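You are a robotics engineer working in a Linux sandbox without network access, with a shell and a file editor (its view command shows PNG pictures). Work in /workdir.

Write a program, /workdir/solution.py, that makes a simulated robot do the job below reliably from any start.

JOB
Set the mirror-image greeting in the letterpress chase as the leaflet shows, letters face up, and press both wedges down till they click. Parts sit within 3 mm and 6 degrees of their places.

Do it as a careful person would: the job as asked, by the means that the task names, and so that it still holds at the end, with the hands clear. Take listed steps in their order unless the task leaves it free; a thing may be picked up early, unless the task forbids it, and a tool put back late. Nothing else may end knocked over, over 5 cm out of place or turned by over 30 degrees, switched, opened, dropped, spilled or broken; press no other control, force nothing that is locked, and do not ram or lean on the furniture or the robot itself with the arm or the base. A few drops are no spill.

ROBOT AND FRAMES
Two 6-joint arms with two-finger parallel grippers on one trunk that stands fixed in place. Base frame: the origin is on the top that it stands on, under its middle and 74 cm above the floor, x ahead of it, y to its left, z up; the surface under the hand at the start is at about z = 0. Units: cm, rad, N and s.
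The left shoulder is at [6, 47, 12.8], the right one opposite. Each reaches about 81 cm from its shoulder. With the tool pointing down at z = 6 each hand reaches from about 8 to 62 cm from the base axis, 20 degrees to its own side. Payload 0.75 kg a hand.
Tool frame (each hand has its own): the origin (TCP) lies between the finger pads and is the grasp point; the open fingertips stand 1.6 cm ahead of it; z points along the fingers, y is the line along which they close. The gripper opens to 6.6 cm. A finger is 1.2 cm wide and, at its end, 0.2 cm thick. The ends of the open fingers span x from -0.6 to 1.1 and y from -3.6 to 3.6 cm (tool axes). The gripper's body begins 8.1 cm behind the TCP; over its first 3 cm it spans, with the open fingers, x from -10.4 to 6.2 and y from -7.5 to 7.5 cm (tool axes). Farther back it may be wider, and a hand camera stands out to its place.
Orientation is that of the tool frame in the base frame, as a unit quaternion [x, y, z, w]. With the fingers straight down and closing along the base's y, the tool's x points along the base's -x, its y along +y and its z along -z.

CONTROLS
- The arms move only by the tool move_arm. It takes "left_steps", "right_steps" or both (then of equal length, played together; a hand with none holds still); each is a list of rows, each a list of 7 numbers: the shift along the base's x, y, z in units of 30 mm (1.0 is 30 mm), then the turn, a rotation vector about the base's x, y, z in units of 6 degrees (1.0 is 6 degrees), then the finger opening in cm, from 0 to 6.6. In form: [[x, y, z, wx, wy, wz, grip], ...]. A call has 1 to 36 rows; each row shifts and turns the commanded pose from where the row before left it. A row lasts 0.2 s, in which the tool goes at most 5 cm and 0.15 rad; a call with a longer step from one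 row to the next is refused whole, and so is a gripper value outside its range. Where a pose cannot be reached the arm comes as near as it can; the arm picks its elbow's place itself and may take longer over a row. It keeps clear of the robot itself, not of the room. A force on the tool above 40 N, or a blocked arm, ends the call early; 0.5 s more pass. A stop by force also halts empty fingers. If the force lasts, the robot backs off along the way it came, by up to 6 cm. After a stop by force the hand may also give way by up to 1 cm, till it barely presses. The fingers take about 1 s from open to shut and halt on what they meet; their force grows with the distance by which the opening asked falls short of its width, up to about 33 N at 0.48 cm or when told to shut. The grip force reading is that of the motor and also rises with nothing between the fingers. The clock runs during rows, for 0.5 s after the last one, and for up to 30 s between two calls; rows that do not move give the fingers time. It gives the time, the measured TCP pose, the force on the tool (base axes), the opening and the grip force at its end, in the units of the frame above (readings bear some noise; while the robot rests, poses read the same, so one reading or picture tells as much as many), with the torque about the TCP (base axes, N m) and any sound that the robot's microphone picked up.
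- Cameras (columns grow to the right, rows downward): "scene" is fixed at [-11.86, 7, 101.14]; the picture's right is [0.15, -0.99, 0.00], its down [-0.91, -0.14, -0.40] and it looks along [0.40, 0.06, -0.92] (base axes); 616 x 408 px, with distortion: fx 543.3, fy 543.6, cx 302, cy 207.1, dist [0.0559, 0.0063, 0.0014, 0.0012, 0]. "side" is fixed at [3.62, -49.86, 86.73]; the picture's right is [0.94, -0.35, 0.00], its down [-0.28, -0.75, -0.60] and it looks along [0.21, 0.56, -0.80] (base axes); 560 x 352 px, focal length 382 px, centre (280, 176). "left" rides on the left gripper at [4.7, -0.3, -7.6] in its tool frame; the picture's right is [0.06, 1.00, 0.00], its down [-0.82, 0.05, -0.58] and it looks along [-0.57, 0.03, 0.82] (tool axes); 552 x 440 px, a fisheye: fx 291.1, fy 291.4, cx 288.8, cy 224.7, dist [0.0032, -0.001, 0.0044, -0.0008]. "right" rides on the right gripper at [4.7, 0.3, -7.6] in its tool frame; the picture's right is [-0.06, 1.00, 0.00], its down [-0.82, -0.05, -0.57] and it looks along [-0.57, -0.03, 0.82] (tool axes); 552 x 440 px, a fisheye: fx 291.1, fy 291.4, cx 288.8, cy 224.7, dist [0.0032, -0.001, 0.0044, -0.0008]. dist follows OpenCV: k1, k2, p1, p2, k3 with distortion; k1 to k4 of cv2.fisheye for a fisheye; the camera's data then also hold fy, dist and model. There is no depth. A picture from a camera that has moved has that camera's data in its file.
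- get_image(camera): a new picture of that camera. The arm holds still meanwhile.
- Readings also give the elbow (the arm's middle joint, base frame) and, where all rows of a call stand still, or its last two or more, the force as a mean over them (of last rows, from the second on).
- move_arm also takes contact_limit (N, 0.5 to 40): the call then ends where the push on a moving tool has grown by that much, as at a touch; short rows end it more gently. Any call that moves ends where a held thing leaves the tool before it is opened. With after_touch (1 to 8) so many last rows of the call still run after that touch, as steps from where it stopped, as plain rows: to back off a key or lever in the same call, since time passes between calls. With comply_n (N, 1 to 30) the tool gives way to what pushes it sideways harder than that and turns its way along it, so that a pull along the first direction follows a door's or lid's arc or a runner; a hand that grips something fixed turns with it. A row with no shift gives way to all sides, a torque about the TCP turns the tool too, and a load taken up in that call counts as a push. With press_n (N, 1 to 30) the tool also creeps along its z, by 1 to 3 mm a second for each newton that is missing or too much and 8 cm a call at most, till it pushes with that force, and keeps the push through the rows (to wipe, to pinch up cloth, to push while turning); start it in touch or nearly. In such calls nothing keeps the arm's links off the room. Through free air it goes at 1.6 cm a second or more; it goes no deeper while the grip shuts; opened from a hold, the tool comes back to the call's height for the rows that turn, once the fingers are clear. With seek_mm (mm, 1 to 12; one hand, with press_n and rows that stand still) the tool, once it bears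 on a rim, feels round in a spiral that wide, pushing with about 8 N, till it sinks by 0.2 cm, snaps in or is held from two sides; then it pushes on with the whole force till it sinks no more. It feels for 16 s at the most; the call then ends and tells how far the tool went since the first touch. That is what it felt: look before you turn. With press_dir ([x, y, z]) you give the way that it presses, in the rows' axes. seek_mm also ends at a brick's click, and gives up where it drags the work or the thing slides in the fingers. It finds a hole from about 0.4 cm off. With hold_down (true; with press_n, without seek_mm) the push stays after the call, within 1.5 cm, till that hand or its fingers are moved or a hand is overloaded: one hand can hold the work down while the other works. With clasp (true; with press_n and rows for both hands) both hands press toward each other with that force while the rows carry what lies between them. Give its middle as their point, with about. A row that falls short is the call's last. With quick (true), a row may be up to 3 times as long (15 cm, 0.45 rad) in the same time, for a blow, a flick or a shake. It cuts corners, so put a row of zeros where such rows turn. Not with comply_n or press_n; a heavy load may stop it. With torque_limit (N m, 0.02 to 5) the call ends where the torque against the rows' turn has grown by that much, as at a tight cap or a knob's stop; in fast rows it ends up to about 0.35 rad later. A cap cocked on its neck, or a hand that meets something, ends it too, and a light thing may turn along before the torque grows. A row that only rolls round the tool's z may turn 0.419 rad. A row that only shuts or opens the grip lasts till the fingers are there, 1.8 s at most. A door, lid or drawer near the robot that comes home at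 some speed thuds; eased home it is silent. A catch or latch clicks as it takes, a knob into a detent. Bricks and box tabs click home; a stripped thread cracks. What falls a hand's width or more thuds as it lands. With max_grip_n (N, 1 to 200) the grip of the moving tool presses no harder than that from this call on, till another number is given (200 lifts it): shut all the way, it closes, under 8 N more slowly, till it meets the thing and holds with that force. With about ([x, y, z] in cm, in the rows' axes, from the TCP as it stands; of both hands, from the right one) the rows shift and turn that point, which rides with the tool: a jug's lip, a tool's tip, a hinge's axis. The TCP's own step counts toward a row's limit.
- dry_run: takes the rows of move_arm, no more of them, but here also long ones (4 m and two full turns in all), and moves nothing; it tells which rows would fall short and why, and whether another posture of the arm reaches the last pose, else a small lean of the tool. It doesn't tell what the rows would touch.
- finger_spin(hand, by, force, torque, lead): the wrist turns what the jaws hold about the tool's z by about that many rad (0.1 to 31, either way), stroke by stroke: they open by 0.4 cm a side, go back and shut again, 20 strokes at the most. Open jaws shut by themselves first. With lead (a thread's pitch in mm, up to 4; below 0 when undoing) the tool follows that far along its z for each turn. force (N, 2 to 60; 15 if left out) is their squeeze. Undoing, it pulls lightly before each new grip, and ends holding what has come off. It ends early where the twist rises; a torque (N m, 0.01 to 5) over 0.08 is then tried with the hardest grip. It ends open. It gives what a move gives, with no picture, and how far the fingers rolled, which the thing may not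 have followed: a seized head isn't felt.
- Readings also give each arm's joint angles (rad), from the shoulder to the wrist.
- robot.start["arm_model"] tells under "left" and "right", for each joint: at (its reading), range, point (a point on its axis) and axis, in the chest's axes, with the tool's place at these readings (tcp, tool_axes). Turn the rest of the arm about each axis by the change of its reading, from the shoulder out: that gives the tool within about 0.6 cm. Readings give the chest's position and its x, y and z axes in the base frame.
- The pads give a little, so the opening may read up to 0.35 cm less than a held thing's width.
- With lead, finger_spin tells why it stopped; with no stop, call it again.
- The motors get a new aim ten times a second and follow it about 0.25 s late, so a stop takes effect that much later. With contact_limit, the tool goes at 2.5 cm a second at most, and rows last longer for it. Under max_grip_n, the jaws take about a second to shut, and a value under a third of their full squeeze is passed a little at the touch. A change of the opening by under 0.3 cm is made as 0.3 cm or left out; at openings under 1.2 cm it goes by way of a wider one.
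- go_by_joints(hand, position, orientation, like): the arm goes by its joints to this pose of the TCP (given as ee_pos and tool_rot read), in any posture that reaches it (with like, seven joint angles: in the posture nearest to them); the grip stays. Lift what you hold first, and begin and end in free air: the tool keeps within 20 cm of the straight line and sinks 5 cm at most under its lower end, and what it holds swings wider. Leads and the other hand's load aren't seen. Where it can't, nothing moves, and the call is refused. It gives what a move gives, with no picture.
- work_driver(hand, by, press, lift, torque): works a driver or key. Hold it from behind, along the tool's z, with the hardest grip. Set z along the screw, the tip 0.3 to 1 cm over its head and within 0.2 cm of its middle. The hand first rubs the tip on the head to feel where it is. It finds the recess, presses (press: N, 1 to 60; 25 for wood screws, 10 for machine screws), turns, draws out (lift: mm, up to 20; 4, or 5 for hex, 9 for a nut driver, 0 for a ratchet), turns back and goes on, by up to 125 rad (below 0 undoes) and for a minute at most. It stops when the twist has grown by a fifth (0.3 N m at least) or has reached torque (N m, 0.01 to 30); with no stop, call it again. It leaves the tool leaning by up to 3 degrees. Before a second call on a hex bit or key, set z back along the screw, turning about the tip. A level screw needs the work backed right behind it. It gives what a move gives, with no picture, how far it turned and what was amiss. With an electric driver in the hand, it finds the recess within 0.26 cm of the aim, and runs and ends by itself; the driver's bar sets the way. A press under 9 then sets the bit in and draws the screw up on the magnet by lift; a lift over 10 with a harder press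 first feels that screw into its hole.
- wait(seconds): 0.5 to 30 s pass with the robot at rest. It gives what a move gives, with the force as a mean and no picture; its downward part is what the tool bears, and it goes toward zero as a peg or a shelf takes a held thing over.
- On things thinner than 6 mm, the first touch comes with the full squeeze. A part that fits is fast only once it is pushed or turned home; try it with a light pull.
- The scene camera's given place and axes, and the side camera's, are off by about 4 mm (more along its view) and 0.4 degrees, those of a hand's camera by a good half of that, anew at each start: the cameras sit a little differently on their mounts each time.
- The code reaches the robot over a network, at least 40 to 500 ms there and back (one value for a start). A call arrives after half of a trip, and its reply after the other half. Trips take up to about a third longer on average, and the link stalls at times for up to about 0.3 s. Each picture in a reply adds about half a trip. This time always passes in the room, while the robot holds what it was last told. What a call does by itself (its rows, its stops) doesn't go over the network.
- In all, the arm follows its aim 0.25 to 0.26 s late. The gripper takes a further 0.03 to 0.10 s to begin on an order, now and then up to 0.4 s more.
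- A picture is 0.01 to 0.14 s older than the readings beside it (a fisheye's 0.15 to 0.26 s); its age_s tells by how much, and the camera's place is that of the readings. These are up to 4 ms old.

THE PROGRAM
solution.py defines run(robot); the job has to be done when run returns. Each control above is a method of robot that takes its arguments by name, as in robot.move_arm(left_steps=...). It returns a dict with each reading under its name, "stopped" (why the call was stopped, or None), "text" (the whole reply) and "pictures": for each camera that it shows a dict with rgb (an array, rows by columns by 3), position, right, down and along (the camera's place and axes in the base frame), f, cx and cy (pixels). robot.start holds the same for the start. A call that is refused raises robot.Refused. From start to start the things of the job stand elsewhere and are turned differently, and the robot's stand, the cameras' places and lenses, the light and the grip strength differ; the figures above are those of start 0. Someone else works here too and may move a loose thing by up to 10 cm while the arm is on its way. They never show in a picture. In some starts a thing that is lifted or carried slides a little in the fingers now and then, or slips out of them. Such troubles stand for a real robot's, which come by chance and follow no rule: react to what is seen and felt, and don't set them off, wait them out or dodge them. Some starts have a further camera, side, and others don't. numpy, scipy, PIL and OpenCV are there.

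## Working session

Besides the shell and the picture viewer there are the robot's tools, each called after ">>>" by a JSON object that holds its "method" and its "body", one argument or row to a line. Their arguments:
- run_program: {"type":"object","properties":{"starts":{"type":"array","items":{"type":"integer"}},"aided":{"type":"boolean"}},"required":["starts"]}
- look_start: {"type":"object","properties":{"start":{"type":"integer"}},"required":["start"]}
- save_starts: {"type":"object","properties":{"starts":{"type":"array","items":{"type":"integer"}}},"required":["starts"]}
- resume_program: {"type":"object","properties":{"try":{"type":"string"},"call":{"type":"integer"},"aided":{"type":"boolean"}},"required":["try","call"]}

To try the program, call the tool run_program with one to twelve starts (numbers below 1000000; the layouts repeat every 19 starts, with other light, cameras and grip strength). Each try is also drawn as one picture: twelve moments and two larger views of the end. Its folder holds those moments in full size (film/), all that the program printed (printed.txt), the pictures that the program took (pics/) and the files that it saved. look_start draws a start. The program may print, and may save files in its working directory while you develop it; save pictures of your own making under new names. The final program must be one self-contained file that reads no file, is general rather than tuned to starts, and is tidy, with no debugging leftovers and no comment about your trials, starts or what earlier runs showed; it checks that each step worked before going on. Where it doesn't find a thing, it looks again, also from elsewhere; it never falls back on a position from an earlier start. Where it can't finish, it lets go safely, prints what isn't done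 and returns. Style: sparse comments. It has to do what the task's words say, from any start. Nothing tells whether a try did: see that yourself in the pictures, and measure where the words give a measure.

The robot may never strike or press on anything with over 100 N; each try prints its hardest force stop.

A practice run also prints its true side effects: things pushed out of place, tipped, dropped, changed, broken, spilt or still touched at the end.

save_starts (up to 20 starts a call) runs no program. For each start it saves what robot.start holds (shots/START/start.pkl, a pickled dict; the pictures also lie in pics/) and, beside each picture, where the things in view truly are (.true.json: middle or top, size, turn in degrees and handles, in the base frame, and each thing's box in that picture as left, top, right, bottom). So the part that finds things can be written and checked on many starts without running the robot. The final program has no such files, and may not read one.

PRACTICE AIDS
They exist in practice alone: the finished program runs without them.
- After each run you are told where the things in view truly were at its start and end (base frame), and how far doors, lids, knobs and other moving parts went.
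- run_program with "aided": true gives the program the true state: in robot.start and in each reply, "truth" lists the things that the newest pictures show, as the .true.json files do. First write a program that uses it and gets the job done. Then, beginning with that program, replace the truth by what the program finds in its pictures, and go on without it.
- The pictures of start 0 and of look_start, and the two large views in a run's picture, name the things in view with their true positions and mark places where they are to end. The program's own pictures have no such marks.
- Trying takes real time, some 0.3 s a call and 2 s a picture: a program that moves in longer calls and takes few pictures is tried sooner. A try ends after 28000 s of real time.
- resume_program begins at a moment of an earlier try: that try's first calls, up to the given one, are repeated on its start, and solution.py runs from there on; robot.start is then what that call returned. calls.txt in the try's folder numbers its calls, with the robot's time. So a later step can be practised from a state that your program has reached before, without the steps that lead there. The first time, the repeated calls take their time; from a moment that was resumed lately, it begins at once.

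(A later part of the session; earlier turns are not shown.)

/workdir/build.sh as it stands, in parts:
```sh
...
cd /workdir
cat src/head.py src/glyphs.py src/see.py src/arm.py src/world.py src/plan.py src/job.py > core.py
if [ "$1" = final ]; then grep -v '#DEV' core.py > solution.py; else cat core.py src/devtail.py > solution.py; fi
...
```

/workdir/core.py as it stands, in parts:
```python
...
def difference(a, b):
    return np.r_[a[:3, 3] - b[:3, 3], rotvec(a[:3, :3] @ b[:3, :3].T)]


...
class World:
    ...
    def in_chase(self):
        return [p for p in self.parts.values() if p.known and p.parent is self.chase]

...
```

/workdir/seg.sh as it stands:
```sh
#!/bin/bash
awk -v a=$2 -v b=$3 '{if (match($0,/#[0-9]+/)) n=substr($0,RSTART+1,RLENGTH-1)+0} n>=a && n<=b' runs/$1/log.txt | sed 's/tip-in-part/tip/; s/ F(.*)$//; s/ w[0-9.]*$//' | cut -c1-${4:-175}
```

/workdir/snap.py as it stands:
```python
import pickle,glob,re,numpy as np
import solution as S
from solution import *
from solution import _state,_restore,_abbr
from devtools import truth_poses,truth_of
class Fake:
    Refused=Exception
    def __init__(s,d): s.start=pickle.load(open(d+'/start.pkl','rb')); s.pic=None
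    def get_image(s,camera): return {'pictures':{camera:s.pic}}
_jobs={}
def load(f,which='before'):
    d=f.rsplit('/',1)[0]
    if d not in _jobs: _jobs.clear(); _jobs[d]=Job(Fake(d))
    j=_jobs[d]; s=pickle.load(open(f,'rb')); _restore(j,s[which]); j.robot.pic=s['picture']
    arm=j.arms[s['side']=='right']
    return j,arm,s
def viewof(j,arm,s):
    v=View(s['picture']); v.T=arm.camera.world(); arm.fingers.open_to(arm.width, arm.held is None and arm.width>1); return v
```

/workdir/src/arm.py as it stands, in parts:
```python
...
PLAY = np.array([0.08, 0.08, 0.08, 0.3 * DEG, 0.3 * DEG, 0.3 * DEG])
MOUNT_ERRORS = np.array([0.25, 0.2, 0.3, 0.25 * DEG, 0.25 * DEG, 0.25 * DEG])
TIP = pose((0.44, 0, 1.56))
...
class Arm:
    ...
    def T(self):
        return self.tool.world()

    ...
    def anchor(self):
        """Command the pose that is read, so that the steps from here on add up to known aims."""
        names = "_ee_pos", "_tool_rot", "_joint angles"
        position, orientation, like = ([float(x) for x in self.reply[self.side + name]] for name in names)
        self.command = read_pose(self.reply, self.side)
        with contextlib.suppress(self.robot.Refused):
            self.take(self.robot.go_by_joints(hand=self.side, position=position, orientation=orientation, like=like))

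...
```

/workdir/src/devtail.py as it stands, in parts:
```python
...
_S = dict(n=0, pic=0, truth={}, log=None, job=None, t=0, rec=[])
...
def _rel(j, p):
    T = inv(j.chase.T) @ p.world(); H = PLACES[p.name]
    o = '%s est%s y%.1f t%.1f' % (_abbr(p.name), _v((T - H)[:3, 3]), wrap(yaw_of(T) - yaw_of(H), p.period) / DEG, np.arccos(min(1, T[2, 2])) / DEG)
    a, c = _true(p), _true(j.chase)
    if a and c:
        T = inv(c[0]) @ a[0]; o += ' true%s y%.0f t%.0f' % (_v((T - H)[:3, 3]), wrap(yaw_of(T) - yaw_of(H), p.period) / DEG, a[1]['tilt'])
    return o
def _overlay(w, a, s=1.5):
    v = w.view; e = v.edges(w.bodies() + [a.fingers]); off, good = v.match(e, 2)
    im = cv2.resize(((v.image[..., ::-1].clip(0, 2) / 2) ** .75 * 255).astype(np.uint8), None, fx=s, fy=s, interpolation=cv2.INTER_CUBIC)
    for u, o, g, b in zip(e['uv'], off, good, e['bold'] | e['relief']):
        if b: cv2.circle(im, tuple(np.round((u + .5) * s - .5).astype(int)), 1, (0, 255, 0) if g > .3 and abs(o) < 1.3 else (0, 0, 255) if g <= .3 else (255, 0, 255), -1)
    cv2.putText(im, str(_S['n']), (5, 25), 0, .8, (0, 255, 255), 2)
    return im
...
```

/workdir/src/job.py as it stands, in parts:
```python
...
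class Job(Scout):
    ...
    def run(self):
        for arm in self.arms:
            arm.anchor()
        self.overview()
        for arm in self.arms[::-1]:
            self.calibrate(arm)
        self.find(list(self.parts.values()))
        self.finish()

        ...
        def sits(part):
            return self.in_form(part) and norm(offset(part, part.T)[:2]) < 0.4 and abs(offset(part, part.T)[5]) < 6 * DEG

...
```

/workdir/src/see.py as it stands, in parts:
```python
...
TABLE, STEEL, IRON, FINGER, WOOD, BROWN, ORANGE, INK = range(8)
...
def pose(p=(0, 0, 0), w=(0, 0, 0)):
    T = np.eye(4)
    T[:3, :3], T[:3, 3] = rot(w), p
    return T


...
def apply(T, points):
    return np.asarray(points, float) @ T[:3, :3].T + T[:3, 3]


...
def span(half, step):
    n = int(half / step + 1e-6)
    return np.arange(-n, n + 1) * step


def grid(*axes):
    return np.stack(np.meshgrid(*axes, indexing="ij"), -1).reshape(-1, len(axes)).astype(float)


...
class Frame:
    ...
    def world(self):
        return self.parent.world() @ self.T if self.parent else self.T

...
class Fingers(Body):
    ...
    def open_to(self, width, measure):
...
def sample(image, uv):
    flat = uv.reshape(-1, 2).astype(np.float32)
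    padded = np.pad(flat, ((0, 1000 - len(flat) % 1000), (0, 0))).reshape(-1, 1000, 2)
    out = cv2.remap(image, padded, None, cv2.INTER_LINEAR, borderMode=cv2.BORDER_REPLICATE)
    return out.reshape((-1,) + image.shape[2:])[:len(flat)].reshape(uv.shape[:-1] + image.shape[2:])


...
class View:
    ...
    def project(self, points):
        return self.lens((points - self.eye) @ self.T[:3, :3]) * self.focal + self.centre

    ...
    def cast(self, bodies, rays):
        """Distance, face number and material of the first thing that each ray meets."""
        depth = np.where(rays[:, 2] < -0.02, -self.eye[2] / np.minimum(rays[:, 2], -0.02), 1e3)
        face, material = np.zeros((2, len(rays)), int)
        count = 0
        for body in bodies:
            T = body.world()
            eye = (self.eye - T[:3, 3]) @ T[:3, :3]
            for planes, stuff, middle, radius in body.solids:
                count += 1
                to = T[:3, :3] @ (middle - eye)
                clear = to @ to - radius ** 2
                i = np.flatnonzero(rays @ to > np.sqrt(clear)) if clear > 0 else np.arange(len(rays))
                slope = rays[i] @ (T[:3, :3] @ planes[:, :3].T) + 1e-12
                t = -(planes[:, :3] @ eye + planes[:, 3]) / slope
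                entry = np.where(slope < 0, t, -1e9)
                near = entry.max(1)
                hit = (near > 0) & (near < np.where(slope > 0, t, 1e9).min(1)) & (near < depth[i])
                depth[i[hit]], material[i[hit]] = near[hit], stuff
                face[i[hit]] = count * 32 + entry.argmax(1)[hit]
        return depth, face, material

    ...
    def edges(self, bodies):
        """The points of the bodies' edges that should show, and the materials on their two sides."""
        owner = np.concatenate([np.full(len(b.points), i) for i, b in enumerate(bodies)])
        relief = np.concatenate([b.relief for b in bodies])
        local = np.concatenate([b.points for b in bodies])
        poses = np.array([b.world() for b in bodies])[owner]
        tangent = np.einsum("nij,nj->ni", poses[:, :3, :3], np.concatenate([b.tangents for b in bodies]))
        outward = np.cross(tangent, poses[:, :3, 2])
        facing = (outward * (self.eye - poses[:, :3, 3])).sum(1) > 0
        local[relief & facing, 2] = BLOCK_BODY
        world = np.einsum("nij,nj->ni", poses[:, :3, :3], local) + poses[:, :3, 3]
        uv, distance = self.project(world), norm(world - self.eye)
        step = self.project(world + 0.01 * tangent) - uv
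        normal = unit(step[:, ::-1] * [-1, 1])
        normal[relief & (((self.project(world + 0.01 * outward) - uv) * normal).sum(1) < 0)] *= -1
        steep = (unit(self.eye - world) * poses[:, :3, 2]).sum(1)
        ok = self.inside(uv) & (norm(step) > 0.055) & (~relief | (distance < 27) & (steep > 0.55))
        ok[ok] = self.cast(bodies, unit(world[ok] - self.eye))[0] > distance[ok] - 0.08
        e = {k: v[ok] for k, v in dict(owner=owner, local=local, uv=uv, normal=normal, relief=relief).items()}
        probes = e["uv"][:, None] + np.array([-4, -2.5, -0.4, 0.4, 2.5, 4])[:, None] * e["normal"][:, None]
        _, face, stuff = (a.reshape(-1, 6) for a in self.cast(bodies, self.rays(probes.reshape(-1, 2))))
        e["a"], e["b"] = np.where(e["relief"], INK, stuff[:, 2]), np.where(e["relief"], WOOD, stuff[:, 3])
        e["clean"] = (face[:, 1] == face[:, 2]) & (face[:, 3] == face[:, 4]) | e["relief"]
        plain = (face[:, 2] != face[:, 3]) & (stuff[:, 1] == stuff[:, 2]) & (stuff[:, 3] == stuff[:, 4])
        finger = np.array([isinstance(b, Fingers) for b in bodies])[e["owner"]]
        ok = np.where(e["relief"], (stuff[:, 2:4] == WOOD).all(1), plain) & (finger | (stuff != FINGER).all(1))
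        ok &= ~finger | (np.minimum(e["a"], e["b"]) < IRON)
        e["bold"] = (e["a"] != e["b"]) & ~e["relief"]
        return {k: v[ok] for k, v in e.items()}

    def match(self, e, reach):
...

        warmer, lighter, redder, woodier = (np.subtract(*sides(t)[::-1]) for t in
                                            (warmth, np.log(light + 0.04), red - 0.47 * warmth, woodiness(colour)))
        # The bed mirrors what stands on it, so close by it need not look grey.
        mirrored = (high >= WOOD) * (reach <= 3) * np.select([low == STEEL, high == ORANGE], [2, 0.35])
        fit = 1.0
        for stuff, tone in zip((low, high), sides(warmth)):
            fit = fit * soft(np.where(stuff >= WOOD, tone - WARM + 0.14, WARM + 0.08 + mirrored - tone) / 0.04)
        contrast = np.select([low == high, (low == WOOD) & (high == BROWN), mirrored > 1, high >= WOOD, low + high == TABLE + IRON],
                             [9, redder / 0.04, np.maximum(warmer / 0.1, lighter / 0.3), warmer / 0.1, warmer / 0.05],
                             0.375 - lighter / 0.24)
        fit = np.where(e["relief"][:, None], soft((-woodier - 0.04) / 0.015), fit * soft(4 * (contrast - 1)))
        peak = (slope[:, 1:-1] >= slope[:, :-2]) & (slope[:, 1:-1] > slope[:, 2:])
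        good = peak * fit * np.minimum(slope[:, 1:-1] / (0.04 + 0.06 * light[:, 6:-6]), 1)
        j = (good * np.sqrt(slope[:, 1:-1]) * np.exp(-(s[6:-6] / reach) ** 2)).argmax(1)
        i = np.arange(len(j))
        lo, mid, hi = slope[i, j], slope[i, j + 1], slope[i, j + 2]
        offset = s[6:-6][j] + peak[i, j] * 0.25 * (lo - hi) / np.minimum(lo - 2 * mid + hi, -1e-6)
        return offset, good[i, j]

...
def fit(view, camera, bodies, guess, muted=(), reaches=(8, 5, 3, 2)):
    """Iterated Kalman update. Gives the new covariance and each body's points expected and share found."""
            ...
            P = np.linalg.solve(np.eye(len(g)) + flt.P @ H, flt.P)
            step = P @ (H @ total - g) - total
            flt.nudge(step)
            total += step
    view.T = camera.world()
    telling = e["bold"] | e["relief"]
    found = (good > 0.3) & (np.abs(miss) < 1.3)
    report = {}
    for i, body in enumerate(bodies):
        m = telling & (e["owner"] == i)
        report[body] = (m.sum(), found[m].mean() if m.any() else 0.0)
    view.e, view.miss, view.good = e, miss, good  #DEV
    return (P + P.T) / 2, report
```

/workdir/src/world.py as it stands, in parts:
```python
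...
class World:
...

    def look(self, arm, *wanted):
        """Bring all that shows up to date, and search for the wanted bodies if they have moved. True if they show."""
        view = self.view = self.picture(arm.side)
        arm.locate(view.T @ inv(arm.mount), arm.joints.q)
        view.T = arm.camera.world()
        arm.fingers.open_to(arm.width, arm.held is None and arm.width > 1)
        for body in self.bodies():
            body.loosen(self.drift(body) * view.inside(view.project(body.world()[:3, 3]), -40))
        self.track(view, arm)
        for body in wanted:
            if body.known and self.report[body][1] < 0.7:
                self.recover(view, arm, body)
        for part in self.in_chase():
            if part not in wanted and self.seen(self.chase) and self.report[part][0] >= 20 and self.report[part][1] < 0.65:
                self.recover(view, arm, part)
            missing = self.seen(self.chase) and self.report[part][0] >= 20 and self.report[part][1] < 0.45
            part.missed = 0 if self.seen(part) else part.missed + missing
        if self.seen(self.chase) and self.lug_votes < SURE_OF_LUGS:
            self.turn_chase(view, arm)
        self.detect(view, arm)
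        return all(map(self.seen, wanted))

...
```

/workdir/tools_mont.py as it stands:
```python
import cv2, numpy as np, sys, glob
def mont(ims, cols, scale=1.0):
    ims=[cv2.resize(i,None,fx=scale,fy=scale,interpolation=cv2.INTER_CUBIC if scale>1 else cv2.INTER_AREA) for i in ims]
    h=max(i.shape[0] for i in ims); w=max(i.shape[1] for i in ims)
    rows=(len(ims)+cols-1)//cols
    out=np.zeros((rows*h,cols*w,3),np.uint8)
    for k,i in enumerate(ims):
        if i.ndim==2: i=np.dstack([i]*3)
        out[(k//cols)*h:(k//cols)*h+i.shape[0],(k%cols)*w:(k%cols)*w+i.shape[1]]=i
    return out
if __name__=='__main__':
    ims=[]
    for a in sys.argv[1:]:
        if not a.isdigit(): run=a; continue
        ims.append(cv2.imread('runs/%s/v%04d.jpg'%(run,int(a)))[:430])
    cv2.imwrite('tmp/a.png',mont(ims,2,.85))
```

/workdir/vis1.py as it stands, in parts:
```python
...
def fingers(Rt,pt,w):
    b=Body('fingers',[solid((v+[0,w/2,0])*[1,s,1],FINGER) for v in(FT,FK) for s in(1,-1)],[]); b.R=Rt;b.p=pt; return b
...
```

```bash
cd /workdir && ./seg.sh 011_start21 183 262 170 | grep -v "grip " | grep -A100 -E "INSERT" | grep -v -E "PICK|plans|SET" | cut -c1-160 | head -70; python tools_mont.py 011_start14 379 385 011_start13 492 011_start18 364
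```

```text
#205 t306 INSERT left he (-6.9 -0.2 0.8)
  #206 go l (23.9 -4.7 6.2) miss(0.05 0.22 -0.63) (0.4 0.5 -0.1)
  #207 look l ch:77/0.99 he:55/0.84 he est(0.65 -0.16 3.42) y0.2 t0.4 true(0.61 -0.13 3.40) y0 t2 tip(0.01 0.01 1.32) lean1.5
  #208 go l (23.9 -4.7 4.8) miss(0.04 -0.09 -0.04) (-0.0 -0.1 0.2)
  #209 look l ch:73/0.93 he:55/0.85 he est(0.62 -0.46 2.63) y0.3 t0.2 true(0.56 -0.44 2.60) y0 t2 tip(0.00 0.00 1.31) lean1.6
  #210 go l (23.8 -4.7 2.7) miss(0.03 0.07 -0.07) (0.3 -0.0 0.0)
  #211 go l (23.0 -4.6 2.7) miss(0.16 -0.11 -0.22) (0.1 -0.1 0.1)
  #212 look l ch:69/0.94 K:24/0.58 he:54/0.89 he est(0.08 0.01 0.36) y0.3 t0.5 true(0.04 0.08 0.30) y0 t2 tip(0.01 0.00 1.28) lean1.7
#212 t316 RELEASE left
  #215 go l (23.2 -4.6 6.2) miss(0.02 -0.13 -0.42) (0.4 -0.0 -0.1)
  #216 look l ch:95/0.97 he:64/0.92 b1:39/0.56 he est(0.01 -0.03 0.00) y0.6 t0.0 true(-0.01 -0.01 0.00) y0 t0
  #219 go l (11.7 29.7 6.2) miss(0.03 -0.31 0.42) (-1.1 -0.1 -0.5)
  #220 look l U:57/1.00 tip(-0.18 -0.15 6.56) lean15.0
  #221 go l (11.7 29.7 3.1) miss(-0.01 0.22 -0.07) (0.7 0.2 0.1)
  #222 look l U:57/0.93 tip(0.24 0.17 2.97) lean16.7
  #223 go l (11.7 29.7 1.4) miss(0.03 -0.02 -0.08) (0.2 -0.3 0.5)
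  #225 go l (11.7 29.7 6.2) miss(-0.15 0.05 0.24) (-0.7 -0.1 -0.1)
  #226 look l U:48/0.81 tip(0.08 -0.01 1.31) lean15.1
#226 t334 INSERT left U (-4.4 -0.2 0.8)
  #227 go l (26.1 -3.6 6.2) miss(-0.03 0.21 -1.15) (0.6 0.4 -0.2)
  #228 look l ch:92/0.99 U:41/0.73 U est(0.53 -0.14 2.92) y-0.1 t0.8 true(0.50 -0.18 2.90) y0 t2 tip(0.08 -0.00 1.28) lean15.3
  #229 look l ch:92/0.99 U:41/0.73 U est(0.52 -0.14 2.94) y-0.0 t0.9 true(0.50 -0.18 2.90) y0 t2 tip(0.08 -0.00 1.26) lean15.5
  #230 go l (26.1 -3.6 4.8) miss(-0.04 0.03 0.02) (-0.0 0.1 0.3)
  #231 go l (26.1 -3.6 2.8) miss(-0.03 -0.02 -0.26) (0.2 0.0 -0.1)
  #232 go l (25.2 -3.4 2.8) miss(0.48 -0.25 -0.28) (0.2 -0.1 -0.0)
  #233 go l (25.2 -3.4 2.8) miss(0.48 -0.24 -0.24) (0.2 -0.1 0.1)
  #234 look l ch:79/1.00 U:40/0.80 U est(0.37 -0.12 0.46) y-0.1 t0.3 true(0.42 -0.13 0.40) y0 t1 tip(0.08 -0.01 1.23) lean15.9
#234 t344 RELEASE left
  #237 go l (26.0 -3.9 6.2) miss(0.01 -0.11 -0.42) (0.4 0.1 -0.4)
  #238 look l ch:98/0.95 U:48/1.00 U est(0.34 -0.29 0.00) y-0.8 t0.0 true(0.41 -0.36 0.00) y-1 t0
  #241 go l (34.8 33.5 6.2) miss(0.44 -0.06 0.58) (-0.1 -0.7 -0.1)
  #242 look l ch:59/0.73 O:60/1.00 tip(-0.10 0.28 6.75) lean0.7
  #243 go l (34.8 33.5 3.1) miss(-0.25 -0.00 -0.02) (-0.0 0.2 -0.5)
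  #244 look l ch:55/0.76 O:69/0.99 tip(0.14 -0.31 3.06) lean0.3
  #245 go l (34.8 33.5 1.4) miss(-0.05 -0.05 -0.01) (0.0 0.1 0.3)
  #247 go l (34.8 33.5 6.2) miss(0.17 -0.15 0.25) (-0.4 -0.6 -0.3)
  #248 look l ch:53/0.72 O:57/0.79 tip(0.04 0.01 1.33) lean1.6
#248 t362 INSERT left O (-2.2 -0.2 0.8)
  #249 go l (28.3 -2.8 6.2) miss(-0.20 0.08 -0.69) (0.9 0.8 0.0)
  #250 look l ch:115/0.90 O:56/0.66 O est(0.60 -0.65 3.36) y-0.0 t0.9 true(0.68 -0.69 3.30) y0 t2 tip(0.03 0.01 1.35) lean1.9
  #251 go l (28.2 -2.8 4.9) miss(0.02 0.14 -0.46) (0.4 0.3 0.2)
  #252 look l ch:108/0.88 O:56/0.70 O est(0.79 -0.61 2.21) y0.1 t0.5 true(0.81 -0.65 2.20) y0 t2 tip(0.03 -0.00 1.36) lean2.1
  #253 go l (28.3 -2.8 4.9) miss(0.09 0.04 -0.03) (0.3 0.1 0.2)
  #254 go l (28.3 -2.8 2.7) miss(0.01 0.05 0.13) (0.3 0.1 0.0)
  #255 go l (27.1 -2.5 2.7) miss(0.63 -0.19 -0.06) (-0.3 -0.2 0.5)
  #256 go l (27.1 -2.5 2.7) miss(0.53 -0.23 -0.07) (-0.4 -0.3 0.4)
  #257 look l ch:101/0.97 K:42/0.64 A:23/0.57 O:42/0.48 O est(0.47 -0.16 0.41) y0.4 t0.5 true(0.52 -0.14 0.40) y0 t2 tip(0.03 -0.00 1.36) lean2.1 UNSEEN
#257 t375 RELEASE left
  #260 go l (27.6 -2.6 6.2) miss(0.02 0.00 -0.32) (0.0 0.1 -0.4)
  #261 look l ch:136/1.00 O:53/0.85 O est(0.51 -0.18 0.00) y1.9 t0.0 true(0.52 -0.14 0.00) y2 t0
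#261 t381 SHOVE O along
  #262 go l (29.3 -1.6 5.2) miss(0.05 0.20 -0.13) (0.2 -0.5 0.7)
```

View /workdir/tmp/a.png

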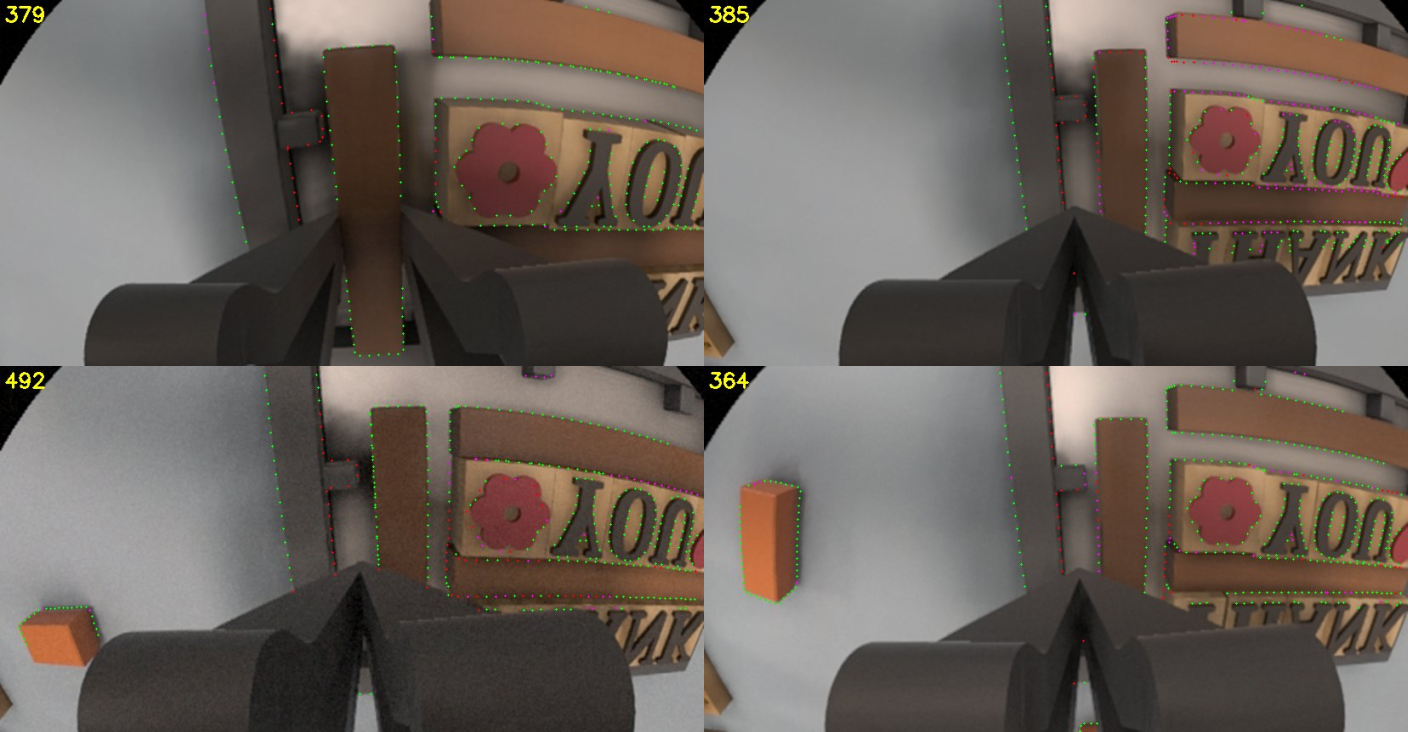

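```bash
cd /workdir && grep -E "^  #(210|211|231|232|233|254|255|256) " runs/011_start21/log.txt | cut -c1-150; grep -E "look" runs/011_start21/log.txt | grep -E "b1 est" | cut -c1-150;  python - <<'E'
from snap import *
for f in ['s0216','s0238','s0261']:
    j,arm,s=load('runs/011_start21/%s.pkl'%f,'after'); S._S['truth']=s['truth']
    print(f,[S._rel(j,p) for p in j.in_chase() if p.name in('first long bar','N','A','H')])
for a in j.arms: print(a.side, difference(a.camera.T,a.mount)*[1,1,1,57,57,57])
E
python tools_mont.py 011_start21 212 234 257 261
```

```text
  #210 go l (23.8 -4.7 2.7) miss(0.03 0.07 -0.07) (0.3 -0.0 0.0) w2.87 F(0 -3 4)
  #211 go l (23.0 -4.6 2.7) miss(0.16 -0.11 -0.22) (0.1 -0.1 0.1) w2.87 F(7 -21 -0)
  #231 go l (26.1 -3.6 2.8) miss(-0.03 -0.02 -0.26) (0.2 0.0 -0.1) w2.87 F(-0 -3 3)
  #232 go l (25.2 -3.4 2.8) miss(0.48 -0.25 -0.28) (0.2 -0.1 -0.0) w2.87 F(7 -25 -2)
  #233 go l (25.2 -3.4 2.8) miss(0.48 -0.24 -0.24) (0.2 -0.1 0.1) w2.87 F(4 -7 -6)
  #254 go l (28.3 -2.8 2.7) miss(0.01 0.05 0.13) (0.3 0.1 0.0) w2.87 F(1 -3 4)
  #255 go l (27.1 -2.5 2.7) miss(0.63 -0.19 -0.06) (-0.3 -0.2 0.5) w2.87 F(10 -22 -1)
  #256 go l (27.1 -2.5 2.7) miss(0.53 -0.23 -0.07) (-0.4 -0.3 0.4) w2.87 F(5 -9 -2)
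  #173 look r ch:128/0.98 b1:67/0.99 b1 est(0.46 -1.30 4.63) y-0.6 t0.1 true(0.49 -1.32 4.60) y-1 t0 tip-in-part(-0.05 -0.00 0.77) lean23.9
  #175 look r ch:106/0.98 b1:67/1.00 b1 est(0.58 -1.30 2.89) y-0.4 t0.2 true(0.62 -1.29 2.80) y-1 t0 tip-in-part(-0.04 0.00 0.77) lean24.1
  #179 look r ch:79/0.97 b1:67/1.00 b1 est(0.03 -1.34 0.03) y0.0 t0.0 true(0.04 -1.31 0.00) y0 t0 tip-in-part(-0.03 0.00 0.76) lean24.1
  #183 look r ch:136/0.98 b1:80/1.00 b1 est(0.12 -1.46 0.00) y0.2 t0.0 true(0.17 -1.49 0.00) y0 t0
  #185 look r ch:103/0.93 b1:49/0.67 b1 est(0.12 -1.46 0.00) y0.2 t0.0 true(0.17 -1.49 0.00) y0 t0
  #193 look r ch:182/0.96 b1:84/0.76 b1 est(0.21 -0.03 0.00) y-0.0 t0.0 true(0.32 0.03 0.00) y0 t0
s0216 ['N est(0.02 0.02 0.00) y0.1 t0.0 true(0.06 -0.02 0.00) y0 t0', 'A est(0.03 0.01 0.00) y0.1 t0.0 true(0.05 0.01 0.00) y0 t0', 'H est(0.04 0.02 0.00) y0.1 t0.0 true(0.06 -0.01 0.00) y0 t0', 'b1 est(0.20 0.00 0.00) y0.1 t0.0 true(0.18 -0.01 0.00) y0 t0']
s0238 ['N est(0.02 0.04 0.00) y0.1 t0.0 true(0.06 -0.02 0.00) y-1 t0', 'A est(0.03 0.06 0.00) y0.1 t0.0 true(0.05 0.01 0.00) y-1 t0', 'H est(0.06 0.04 0.00) y-0.1 t0.0 true(0.06 -0.01 0.00) y-1 t0', 'b1 est(0.10 -0.31 0.00) y-2.0 t0.0 true(0.13 -0.32 0.00) y-3 t0']
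s0261 ['N est(0.04 0.07 0.00) y0.2 t0.0 true(0.06 -0.02 0.00) y0 t0', 'A est(0.04 0.04 0.00) y-0.9 t0.0 true(0.05 0.01 0.00) y0 t0', 'H est(0.06 0.05 0.00) y-0.0 t0.0 true(0.06 -0.01 0.00) y0 t0', 'b1 est(0.05 -0.02 0.00) y0.1 t0.0 true(0.10 0.03 0.00) y0 t0']
left [ 0.2   0.01 -0.43 -0.27 -0.2  -0.26]
right [ 0.24 -0.06 -0.1  -0.13 -0.08  0.14]
```

View /workdir/tmp/a.png

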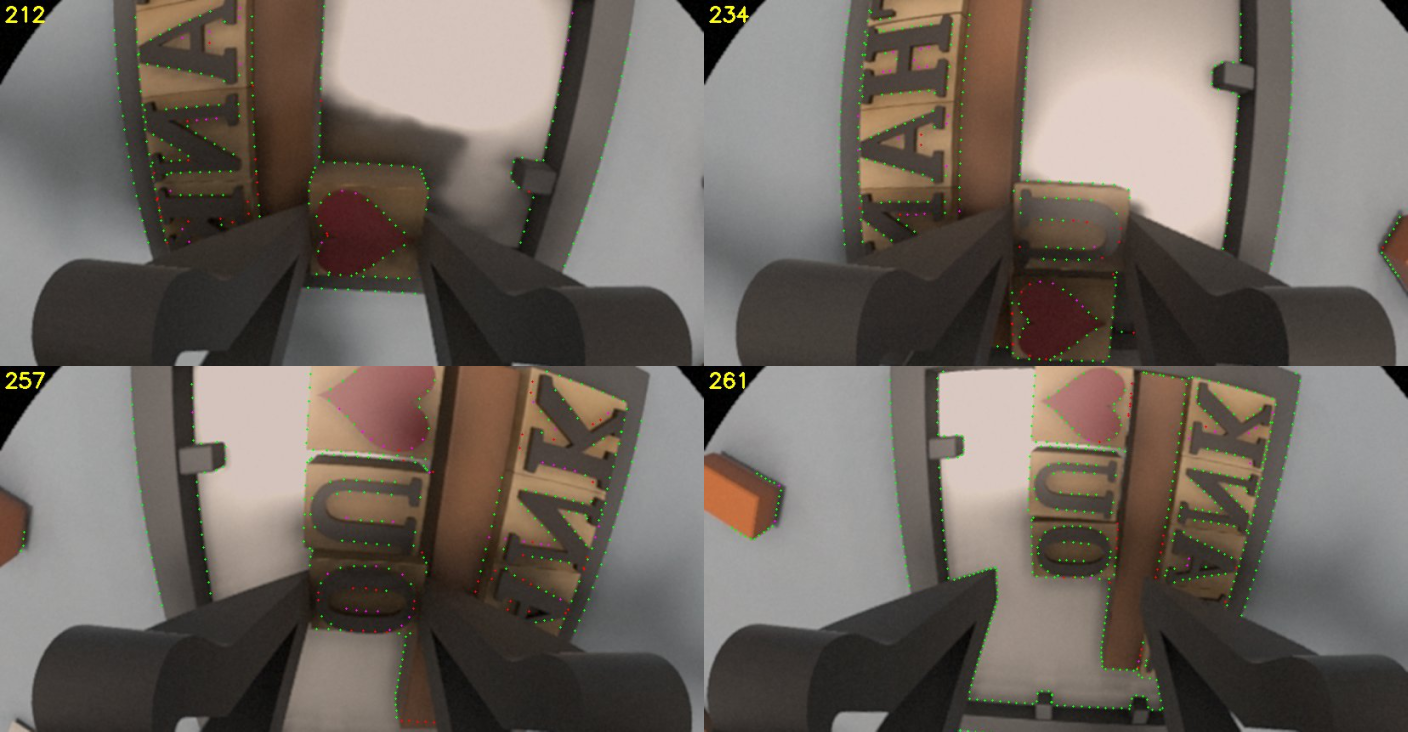

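```bash
cd /workdir && export OMP_NUM_THREADS=1 OPENBLAS_NUM_THREADS=1 && python - <<'E'
from snap import *
for d in sorted(glob.glob('runs/01[01]_*')):
    fs=sorted(glob.glob(d+'/s0*.pkl')); f=fs[min(len(fs)-1,60)]
    j,arm,s=load(f,'after')
    print(d[5:].ljust(12),*[np.round(difference(a.camera.T,a.mount)*[1,1,1,57,57,57],2) for a in j.arms])
print(j.arms[0].mount)
E
python - <<'E'
import cv2,glob,numpy as np
from tools_mont import mont
import pickle
ims=[]
for s in (6,21,13,11):
    st=pickle.load(open('runs/011_start%d/start.pkl'%s,'rb'))
    for c in('left','right'): ims.append(np.asarray(st['pictures'][c]['rgb'])[100:,:,::-1].copy())
cv2.imwrite('tmp/a.png',mont(ims,4,.7))
E
```

```text
010_start1   [ 0.01  0.15 -0.4  -0.16 -0.04 -0.08] [-0.04  0.18 -0.05  0.01 -0.01  0.27]
010_start2   [-0.06  0.33  0.26 -0.12 -0.11  0.03] [ 0.39 -0.04 -0.62  0.07 -0.16  0.16]
010_start3   [ 0.21 -0.03 -0.04 -0.17 -0.02 -0.26] [ 0.    0.24 -0.2   0.13 -0.13  0.02]
010_start5   [-0.06 -0.09  0.24 -0.    0.03  0.04] [-0.12  0.01  0.25  0.26  0.07  0.11]
010_start7   [-0.19 -0.15  0.5  -0.3  -0.26 -0.13] [-0.09 -0.    0.33 -0.08  0.37  0.23]
010_start9   [-0.04  0.02 -0.12 -0.2  -0.08 -0.06] [ 0.19  0.03 -0.03 -0.26 -0.19  0.18]
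011_start10  [ 0.25 -0.17 -0.36  0.15 -0.15 -0.18] [-0.25 -0.03  0.07  0.   -0.16  0.03]
011_start11  [-0.27  0.06  0.41 -0.12 -0.05  0.1 ] [0.16 0.06 0.08 0.02 0.16 0.19]
011_start13  [-0.22 -0.09  0.46 -0.38 -0.16  0.08] [-0.16  0.18  0.3   0.05 -0.08 -0.03]
011_start14  [ 0.03 -0.13  0.03 -0.14 -0.12 -0.04] [ 0.2  -0.02 -0.47 -0.14  0.01  0.28]
011_start15  [ 0.33 -0.11 -0.11 -0.17 -0.48 -0.05] [-0.15  0.13  0.31 -0.05 -0.04  0.2 ]
011_start16  [ 0.29 -0.11  0.14 -0.3  -0.12 -0.15] [ 0.06  0.03 -0.12 -0.07 -0.08 -0.04]
011_start18  [-0.02  0.05  0.16 -0.11 -0.24 -0.09] [-0.09 -0.2  -0.19  0.2  -0.04 -0.  ]
011_start19  [-0.15 -0.01  0.29 -0.1  -0.28 -0.24] [ 0.    0.25  0.59  0.02 -0.04  0.43]
011_start21  [ 0.2   0.01 -0.43 -0.28 -0.2  -0.26] [ 0.24 -0.06 -0.1  -0.13 -0.08  0.14]
011_start22  [-0.04  0.14 -0.   -0.11  0.12 -0.23] [-0.12 -0.38  0.01  0.18 -0.11 -0.24]
011_start6   [-0.14  0.12  0.74 -0.36  0.25  0.56] [-0.1  -0.07  0.37 -0.05 -0.53 -0.39]
011_start8   [-0.02  0.01  0.49 -0.24 -0.24 -0.07] [-0.15 -0.21  0.37  0.21 -0.24  0.08]
[[ 0.06 -0.82 -0.57  4.68]
 [ 1.    0.05  0.03 -0.22]
 [-0.   -0.57  0.82 -7.63]
 [ 0.    0.    0.    1.  ]]
```

View /workdir/tmp/a.png

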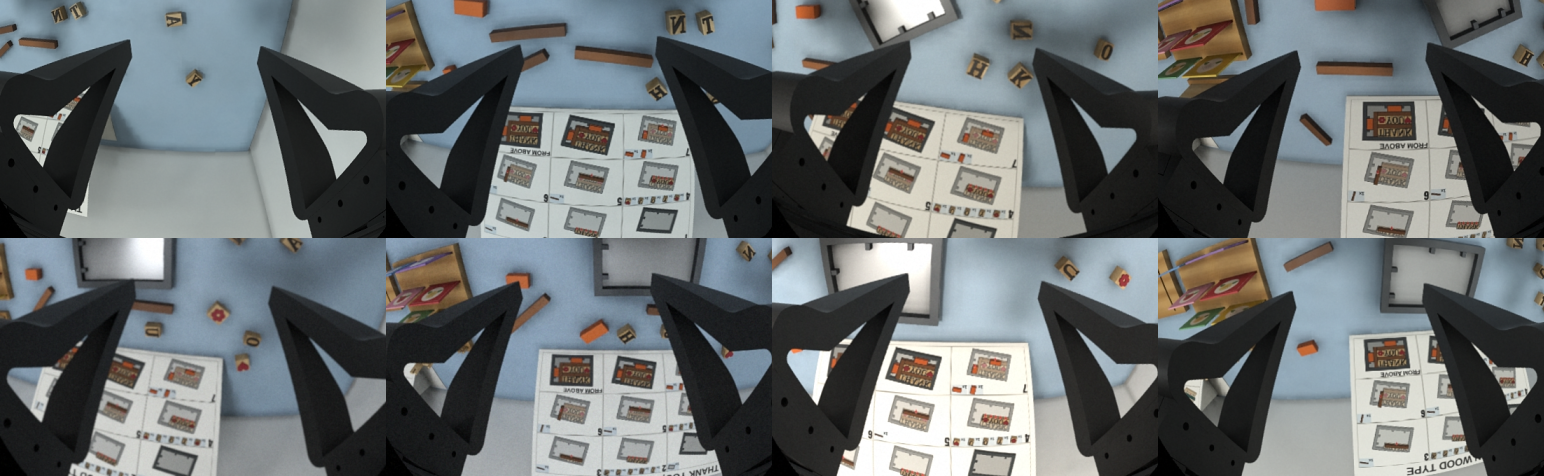

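```bash
cd /workdir && cp -r src src_v3 && python - <<'E'
import re
def sub(f,a,b,n=1):
    s=open(f).read(); assert s.count(a)>=1,(f,a); open(f,'w').write(s.replace(a,b) if n==0 else s.replace(a,b,n))
sub('src/world.py','''    def look(self, arm, *wanted):''','''    def find_fingers(self, arm, view):
        """The dark outline of the open fingers shows how the hand's camera sits."""
        view.T = arm.camera.world()
        arm.fingers.open_to(arm.width, True)
        e = view.edges([arm.fingers])
        outward = e["normal"] * np.where(e["a"] == FINGER, 2, -2)[:, None]
        shifts = grid(span(0.7, 0.05), span(0.7, 0.05), span(1.3, 0.1))
        uv = view.project(apply(arm.T, e["local"]) - (shifts @ view.T[:3, :3].T)[:, None])
        contrast = np.log((sample(view.light, uv + outward) + 0.04) / (sample(view.light, uv - outward) + 0.04))
        arm.camera.T = arm.camera.T @ pose(shifts[np.clip(contrast, 0.2, 0.9).sum(1).argmax()])
        self.filter.P, self.report = fit(view, arm.camera, [arm.fingers], 0, reaches=(3, 2))

    def look(self, arm, *wanted):''')
sub('src/world.py','arm.held is None and arm.width > 1)','arm.held is None and arm.width > max(1, arm.grip - 0.2))')
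sub('src/job.py','''        for arm in self.arms:
            arm.anchor()
''','''        for arm in self.arms:
            self.find_fingers(arm, View(self.robot.start["pictures"][arm.side]))
            arm.anchor()
''')
sub('src/see.py','''        contrast = np.select([low == high, (low == WOOD) & (high == BROWN), mirrored > 1, high >= WOOD, low + high == TABLE + IRON],
                             [9, redder / 0.04, np.maximum(warmer / 0.1, lighter / 0.3), warmer / 0.1, warmer / 0.05],
                             0.375 - lighter / 0.24)
''','''        rules = ((low == high, 9), ((low == WOOD) & (high == BROWN), redder / 0.04),
                 (mirrored > 1, np.maximum(warmer / 0.1, lighter / 0.3)), (high >= WOOD, warmer / 0.1),
                 (high == FINGER, -lighter / 0.45), (low + high == TABLE + IRON, warmer / 0.05))
        contrast = np.select(*zip(*rules), 0.375 - lighter / 0.24)
''')
sub('src/see.py','steep > 0.55','steep > 0.62')
sub('src/see.py','''        m = telling & (e["owner"] == i)
''','''        m = telling & np.array([body in (b, b.parent) for b in bodies])[e["owner"]]
''')
sub('src/see.py','''    for i, body in enumerate(bodies):
        m = telling''','''    for body in bodies:
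        m = telling''')
sub('src/arm.py','MOUNT_ERRORS = np.array([0.25, 0.2, 0.3,','MOUNT_ERRORS = np.array([0.25, 0.2, 0.35,')
E
./build.sh; export OMP_NUM_THREADS=1 OPENBLAS_NUM_THREADS=1; cat > d4.py <<'E'
from snap import *
import time,cv2
from tools_mont import mont
ims=[]
for d in sorted(glob.glob('runs/01[01]_*'))+sorted(glob.glob('shots/*')):
    try: r=Fake(d)
    except Exception as e: continue
    j=Job(r); o=''
    for a in j.arms:
        t=time.time(); v=View(r.start['pictures'][a.side]); j.find_fingers(a,v); j.view=v
        o+=' %s %d/%.2f'%(np.round(difference(a.camera.T,a.mount)*[1,1,1,57,57,57],2)[:3],*j.report[a.fingers])
        if j.report[a.fingers][1]<0.7 or 'start6' in d: ims.append(S._overlay(j,a,1.5)[130:450,100:760])
    print(d.ljust(18),o,'%.1fs'%(time.time()-t))
cv2.imwrite('tmp/a.png',mont(ims[:12],3,.8)); print(len(ims))
E
python d4.py
```

```text
runs/010_start1     [-0.    0.17 -0.39] 84/1.00 [-0.03  0.14 -0.02] 84/0.69 0.2s
runs/010_start2     [-0.07  0.34  0.25] 84/0.96 [ 0.37 -0.07 -0.63] 84/0.95 0.2s
runs/010_start3     [ 0.21  0.01 -0.04] 84/1.00 [-0.01  0.22 -0.2 ] 84/0.88 0.2s
runs/010_start5     [-0.06 -0.1   0.27] 84/0.90 [-0.11 -0.03  0.26] 84/0.90 0.2s
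runs/010_start7     [-0.22 -0.11  0.49] 84/0.94 [ 0.28  0.25 -0.42] 84/0.88 0.2s
runs/010_start9     [-0.04  0.04 -0.14] 84/0.98 [ 0.18  0.05 -0.03] 84/0.90 0.2s
runs/011_start10    [ 0.23 -0.17 -0.35] 84/0.92 [-0.27 -0.03  0.06] 84/0.96 0.2s
runs/011_start11    [-0.37  0.05 -0.05] 84/0.99 [0.18 0.04 0.09] 84/0.82 0.2s
runs/011_start13    [-0.24 -0.06  0.46] 84/0.81 [-0.23  0.19 -0.08] 84/0.76 0.2s
runs/011_start14    [ 0.02 -0.11  0.03] 84/1.00 [ 0.2  -0.03 -0.48] 84/0.80 0.2s
runs/011_start15    [ 0.27 -0.08 -0.13] 84/1.00 [-0.16  0.12  0.33] 84/0.88 0.2s
runs/011_start16    [ 0.28 -0.06  0.13] 84/0.90 [ 0.05  0.05 -0.12] 84/0.93 0.2s
runs/011_start18    [-0.05  0.07  0.16] 84/0.96 [-0.09 -0.23 -0.17] 84/0.76 0.2s
runs/011_start19    [-0.18  0.02  0.28] 84/0.99 [ 0.32  0.46 -0.05] 84/0.82 0.2s
runs/011_start21    [ 0.17  0.07 -0.44] 84/0.94 [ 0.23 -0.05 -0.1 ] 84/0.94 0.2s
runs/011_start22    [-0.03  0.18  0.02] 84/0.94 [-0.14 -0.38  0.01] 84/0.89 0.2s
runs/011_start6     [ 0.06  0.45 -0.17] 84/1.00 [-0.38 -0.11  0.3 ] 84/0.92 0.2s
runs/011_start8     [-0.04  0.04  0.48] 84/0.92 [-0.17 -0.24  0.37] 84/0.90 0.2s
shots/0             [ 0.16  0.18 -0.24] 84/0.98 [ 0.07 -0.13 -0.17] 84/0.94 0.2s
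shots/1             [-0.    0.17 -0.39] 84/1.00 [-0.03  0.14 -0.02] 84/0.69 0.2s
shots/10            [ 0.23 -0.17 -0.35] 84/0.92 [-0.27 -0.03  0.06] 84/0.96 0.2s
shots/11            [-0.37  0.05 -0.05] 84/0.99 [0.18 0.04 0.09] 84/0.82 0.2s
shots/12            [ 0.07 -0.18  0.02] 84/0.82 [-0.14 -0.02  0.22] 84/0.87 0.2s
shots/13            [-0.24 -0.06  0.46] 84/0.81 [-0.23  0.19 -0.08] 84/0.76 0.2s
shots/14            [ 0.02 -0.11  0.03] 84/1.00 [ 0.2  -0.03 -0.48] 84/0.80 0.2s
shots/15            [ 0.27 -0.08 -0.13] 84/1.00 [-0.16  0.12  0.33] 84/0.88 0.2s
shots/16            [ 0.28 -0.06  0.13] 84/0.90 [ 0.05  0.05 -0.12] 84/0.93 0.2s
shots/17            [ 0.32 -0.11 -0.24] 84/1.00 [-0.15 -0.1   0.21] 84/0.87 0.2s
shots/18            [-0.05  0.07  0.16] 84/0.96 [-0.09 -0.23 -0.17] 84/0.76 0.2s
shots/2             [-0.07  0.34  0.25] 84/0.96 [ 0.37 -0.07 -0.63] 84/0.95 0.2s
shots/3             [ 0.21  0.01 -0.04] 84/1.00 [-0.01  0.22 -0.2 ] 84/0.88 0.2s
shots/4             [ 0.07  0.07 -0.19] 84/0.95 [-0.04 -0.15  0.04] 84/0.90 0.2s
shots/5             [-0.06 -0.1   0.27] 84/0.90 [-0.11 -0.03  0.26] 84/0.90 0.2s
shots/6             [ 0.06  0.45 -0.17] 84/1.00 [-0.38 -0.11  0.3 ] 84/0.92 0.2s
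shots/7             [-0.22 -0.11  0.49] 84/0.94 [ 0.28  0.25 -0.42] 84/0.88 0.2s
shots/8             [-0.04  0.04  0.48] 84/0.92 [-0.17 -0.24  0.37] 84/0.90 0.2s
shots/9             [-0.04  0.04 -0.14] 84/0.98 [ 0.18  0.05 -0.03] 84/0.90 0.2s
4
```

View /workdir/tmp/a.png

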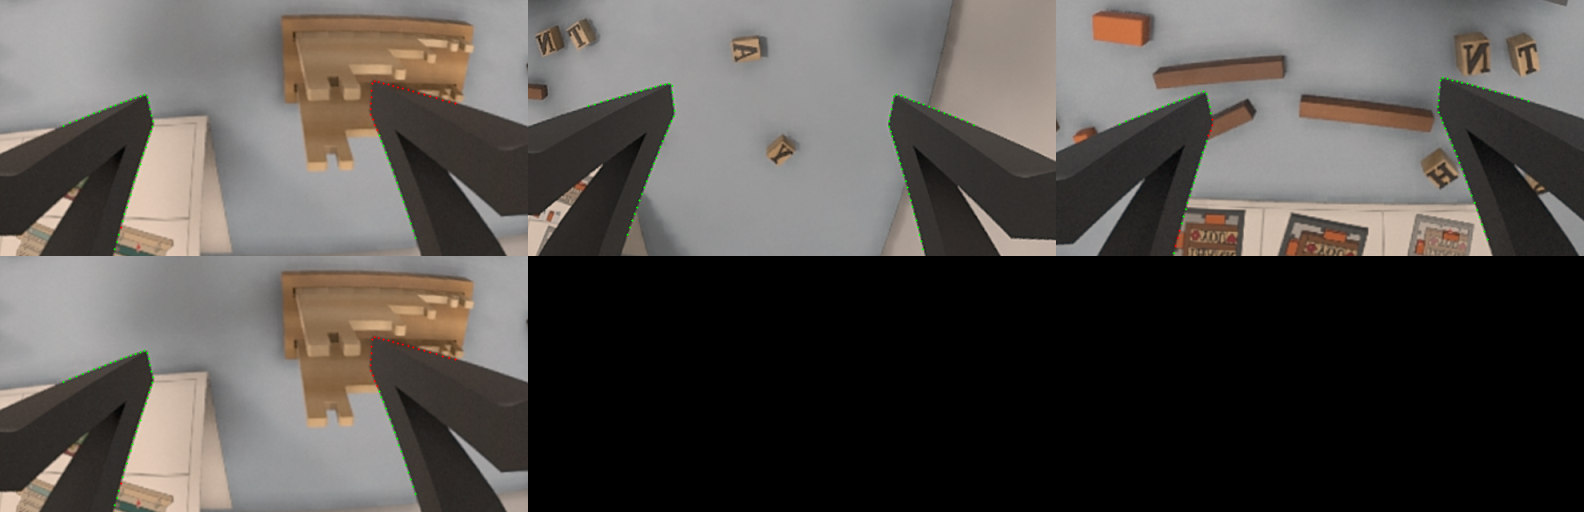

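```bash
cd /workdir && ./seg.sh 011_start11 10 75 150 | grep -E "look|INSPECT|OVERV" | cut -c1-130; tail -5 runs/011_start11/printed.txt | cut -c1-200
```

```text
  #11 look r ch:253/0.87
#12 t22 INSPECT (40.2 -3.0 0.0)
  #15 look l ch:275/0.99 w1:53/0.58 fi:74/0.39 +w1
#15 t30 INSPECT (40.2 -2.9 0.0)
  #17 look l ch:240/0.73 fi:80/0.51 +N,A,Y
#17 t37 INSPECT (40.2 -2.9 0.0)
  #19 look l ch:241/0.86 w1:53/0.57 fi:73/0.56 +b3
#20 t45 INSPECT (20.3 15.2 1.2)
  #22 look l ch:33/0.82 fi:81/0.57 +O
#22 t48 INSPECT (39.2 36.8 1.2)
  #24 look l ch:30/0.77 fi:82/0.55 +T,U,fl
#24 t52 INSPECT (49.3 34.2 1.2)
  #26 look l fi:84/0.60 +H
#26 t54 INSPECT (33.4 -25.6 1.2)
  #29 look r ch:50/0.78 w1:47/0.11
#29 t60 INSPECT (27.6 -27.7 1.2)
  #31 look r ch:98/0.91 w1:28/0.39 +b1
#31 t62 INSPECT (24.9 -6.3 1.2)
  #33 look r ch:180/0.84 b3:50/0.58 w1:20/0.10
#33 t65 INSPECT (53.4 -30.7 1.2)
  #36 look r +w2
#36 t71 OVERVIEW
#39 t75 INSPECT (24.9 -6.3 1.2)
  #41 look r ch:239/0.91 w1:44/0.30
#41 t79 INSPECT (33.4 -25.6 1.2)
  #43 look r ch:78/0.95 b1:29/0.55 w1:15/0.20
#43 t82 OVERVIEW
#46 t86 INSPECT (32.0 40.0 1.2)
  #48 look l O:12/0.58 fi:78/0.56
#48 t88 INSPECT (48.0 40.0 1.2)
  #50 look l fi:76/0.64
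#50 t90 INSPECT (48.0 24.0 1.2)
  #52 look l ch:39/0.90 fi:80/0.57
#52 t93 INSPECT (32.0 24.0 1.2)
  #54 look l ch:111/0.74 fi:74/0.54 +K
#54 t96 INSPECT (16.0 24.0 1.2)
  #56 look l N:12/0.58 w1:29/0.34 fi:73/0.62
#56 t99 INSPECT (16.0 8.0 1.2)
  #58 look l ch:69/0.62 fi:84/0.48
#58 t101 INSPECT (32.0 8.0 1.2)
  #60 look l ch:220/0.71 fi:68/0.60
#60 t104 INSPECT (48.0 8.0 1.2)
  #62 look l ch:206/0.88 b1:23/0.39 fi:79/0.61
#62 t107 INSPECT (16.0 40.0 1.2)
  #65 look l fi:84/0.35
#65 t116 INSPECT (24.9 -6.3 1.2)
  #68 look l ch:164/0.74 w1:44/0.61 fi:73/0.55
#68 t122 INSPECT (16.0 -8.0 1.2)
  #70 look l ch:49/0.51 fi:82/0.52
#70 t124 INSPECT (32.0 -8.0 1.2)
  #73 look l ch:276/0.80 fi:67/0.43
#73 t132 INSPECT (48.0 -8.0 1.2)
  #75 look l ch:244/0.97 fi:84/0.51
#75 t135 INSPECT (32.0 -24.0 1.2)
Stopped: could not find: second long bar
Not done: the K is not in its place; the N is not in its place; the A is not in its place; the H is not in its place; the T is not in its place; the first long bar is not in its place; the heart is no
calls 104 sim 186 real 161 cpu 17
```

```bash
cd /workdir && python - <<'E'
import cv2
from tools_mont import mont
cv2.imwrite('tmp/a.png',mont([cv2.imread('runs/011_start11/v%04d.jpg'%n) for n in (15,33,41,68)],2,.8))
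E
```

```text
(no output)
```

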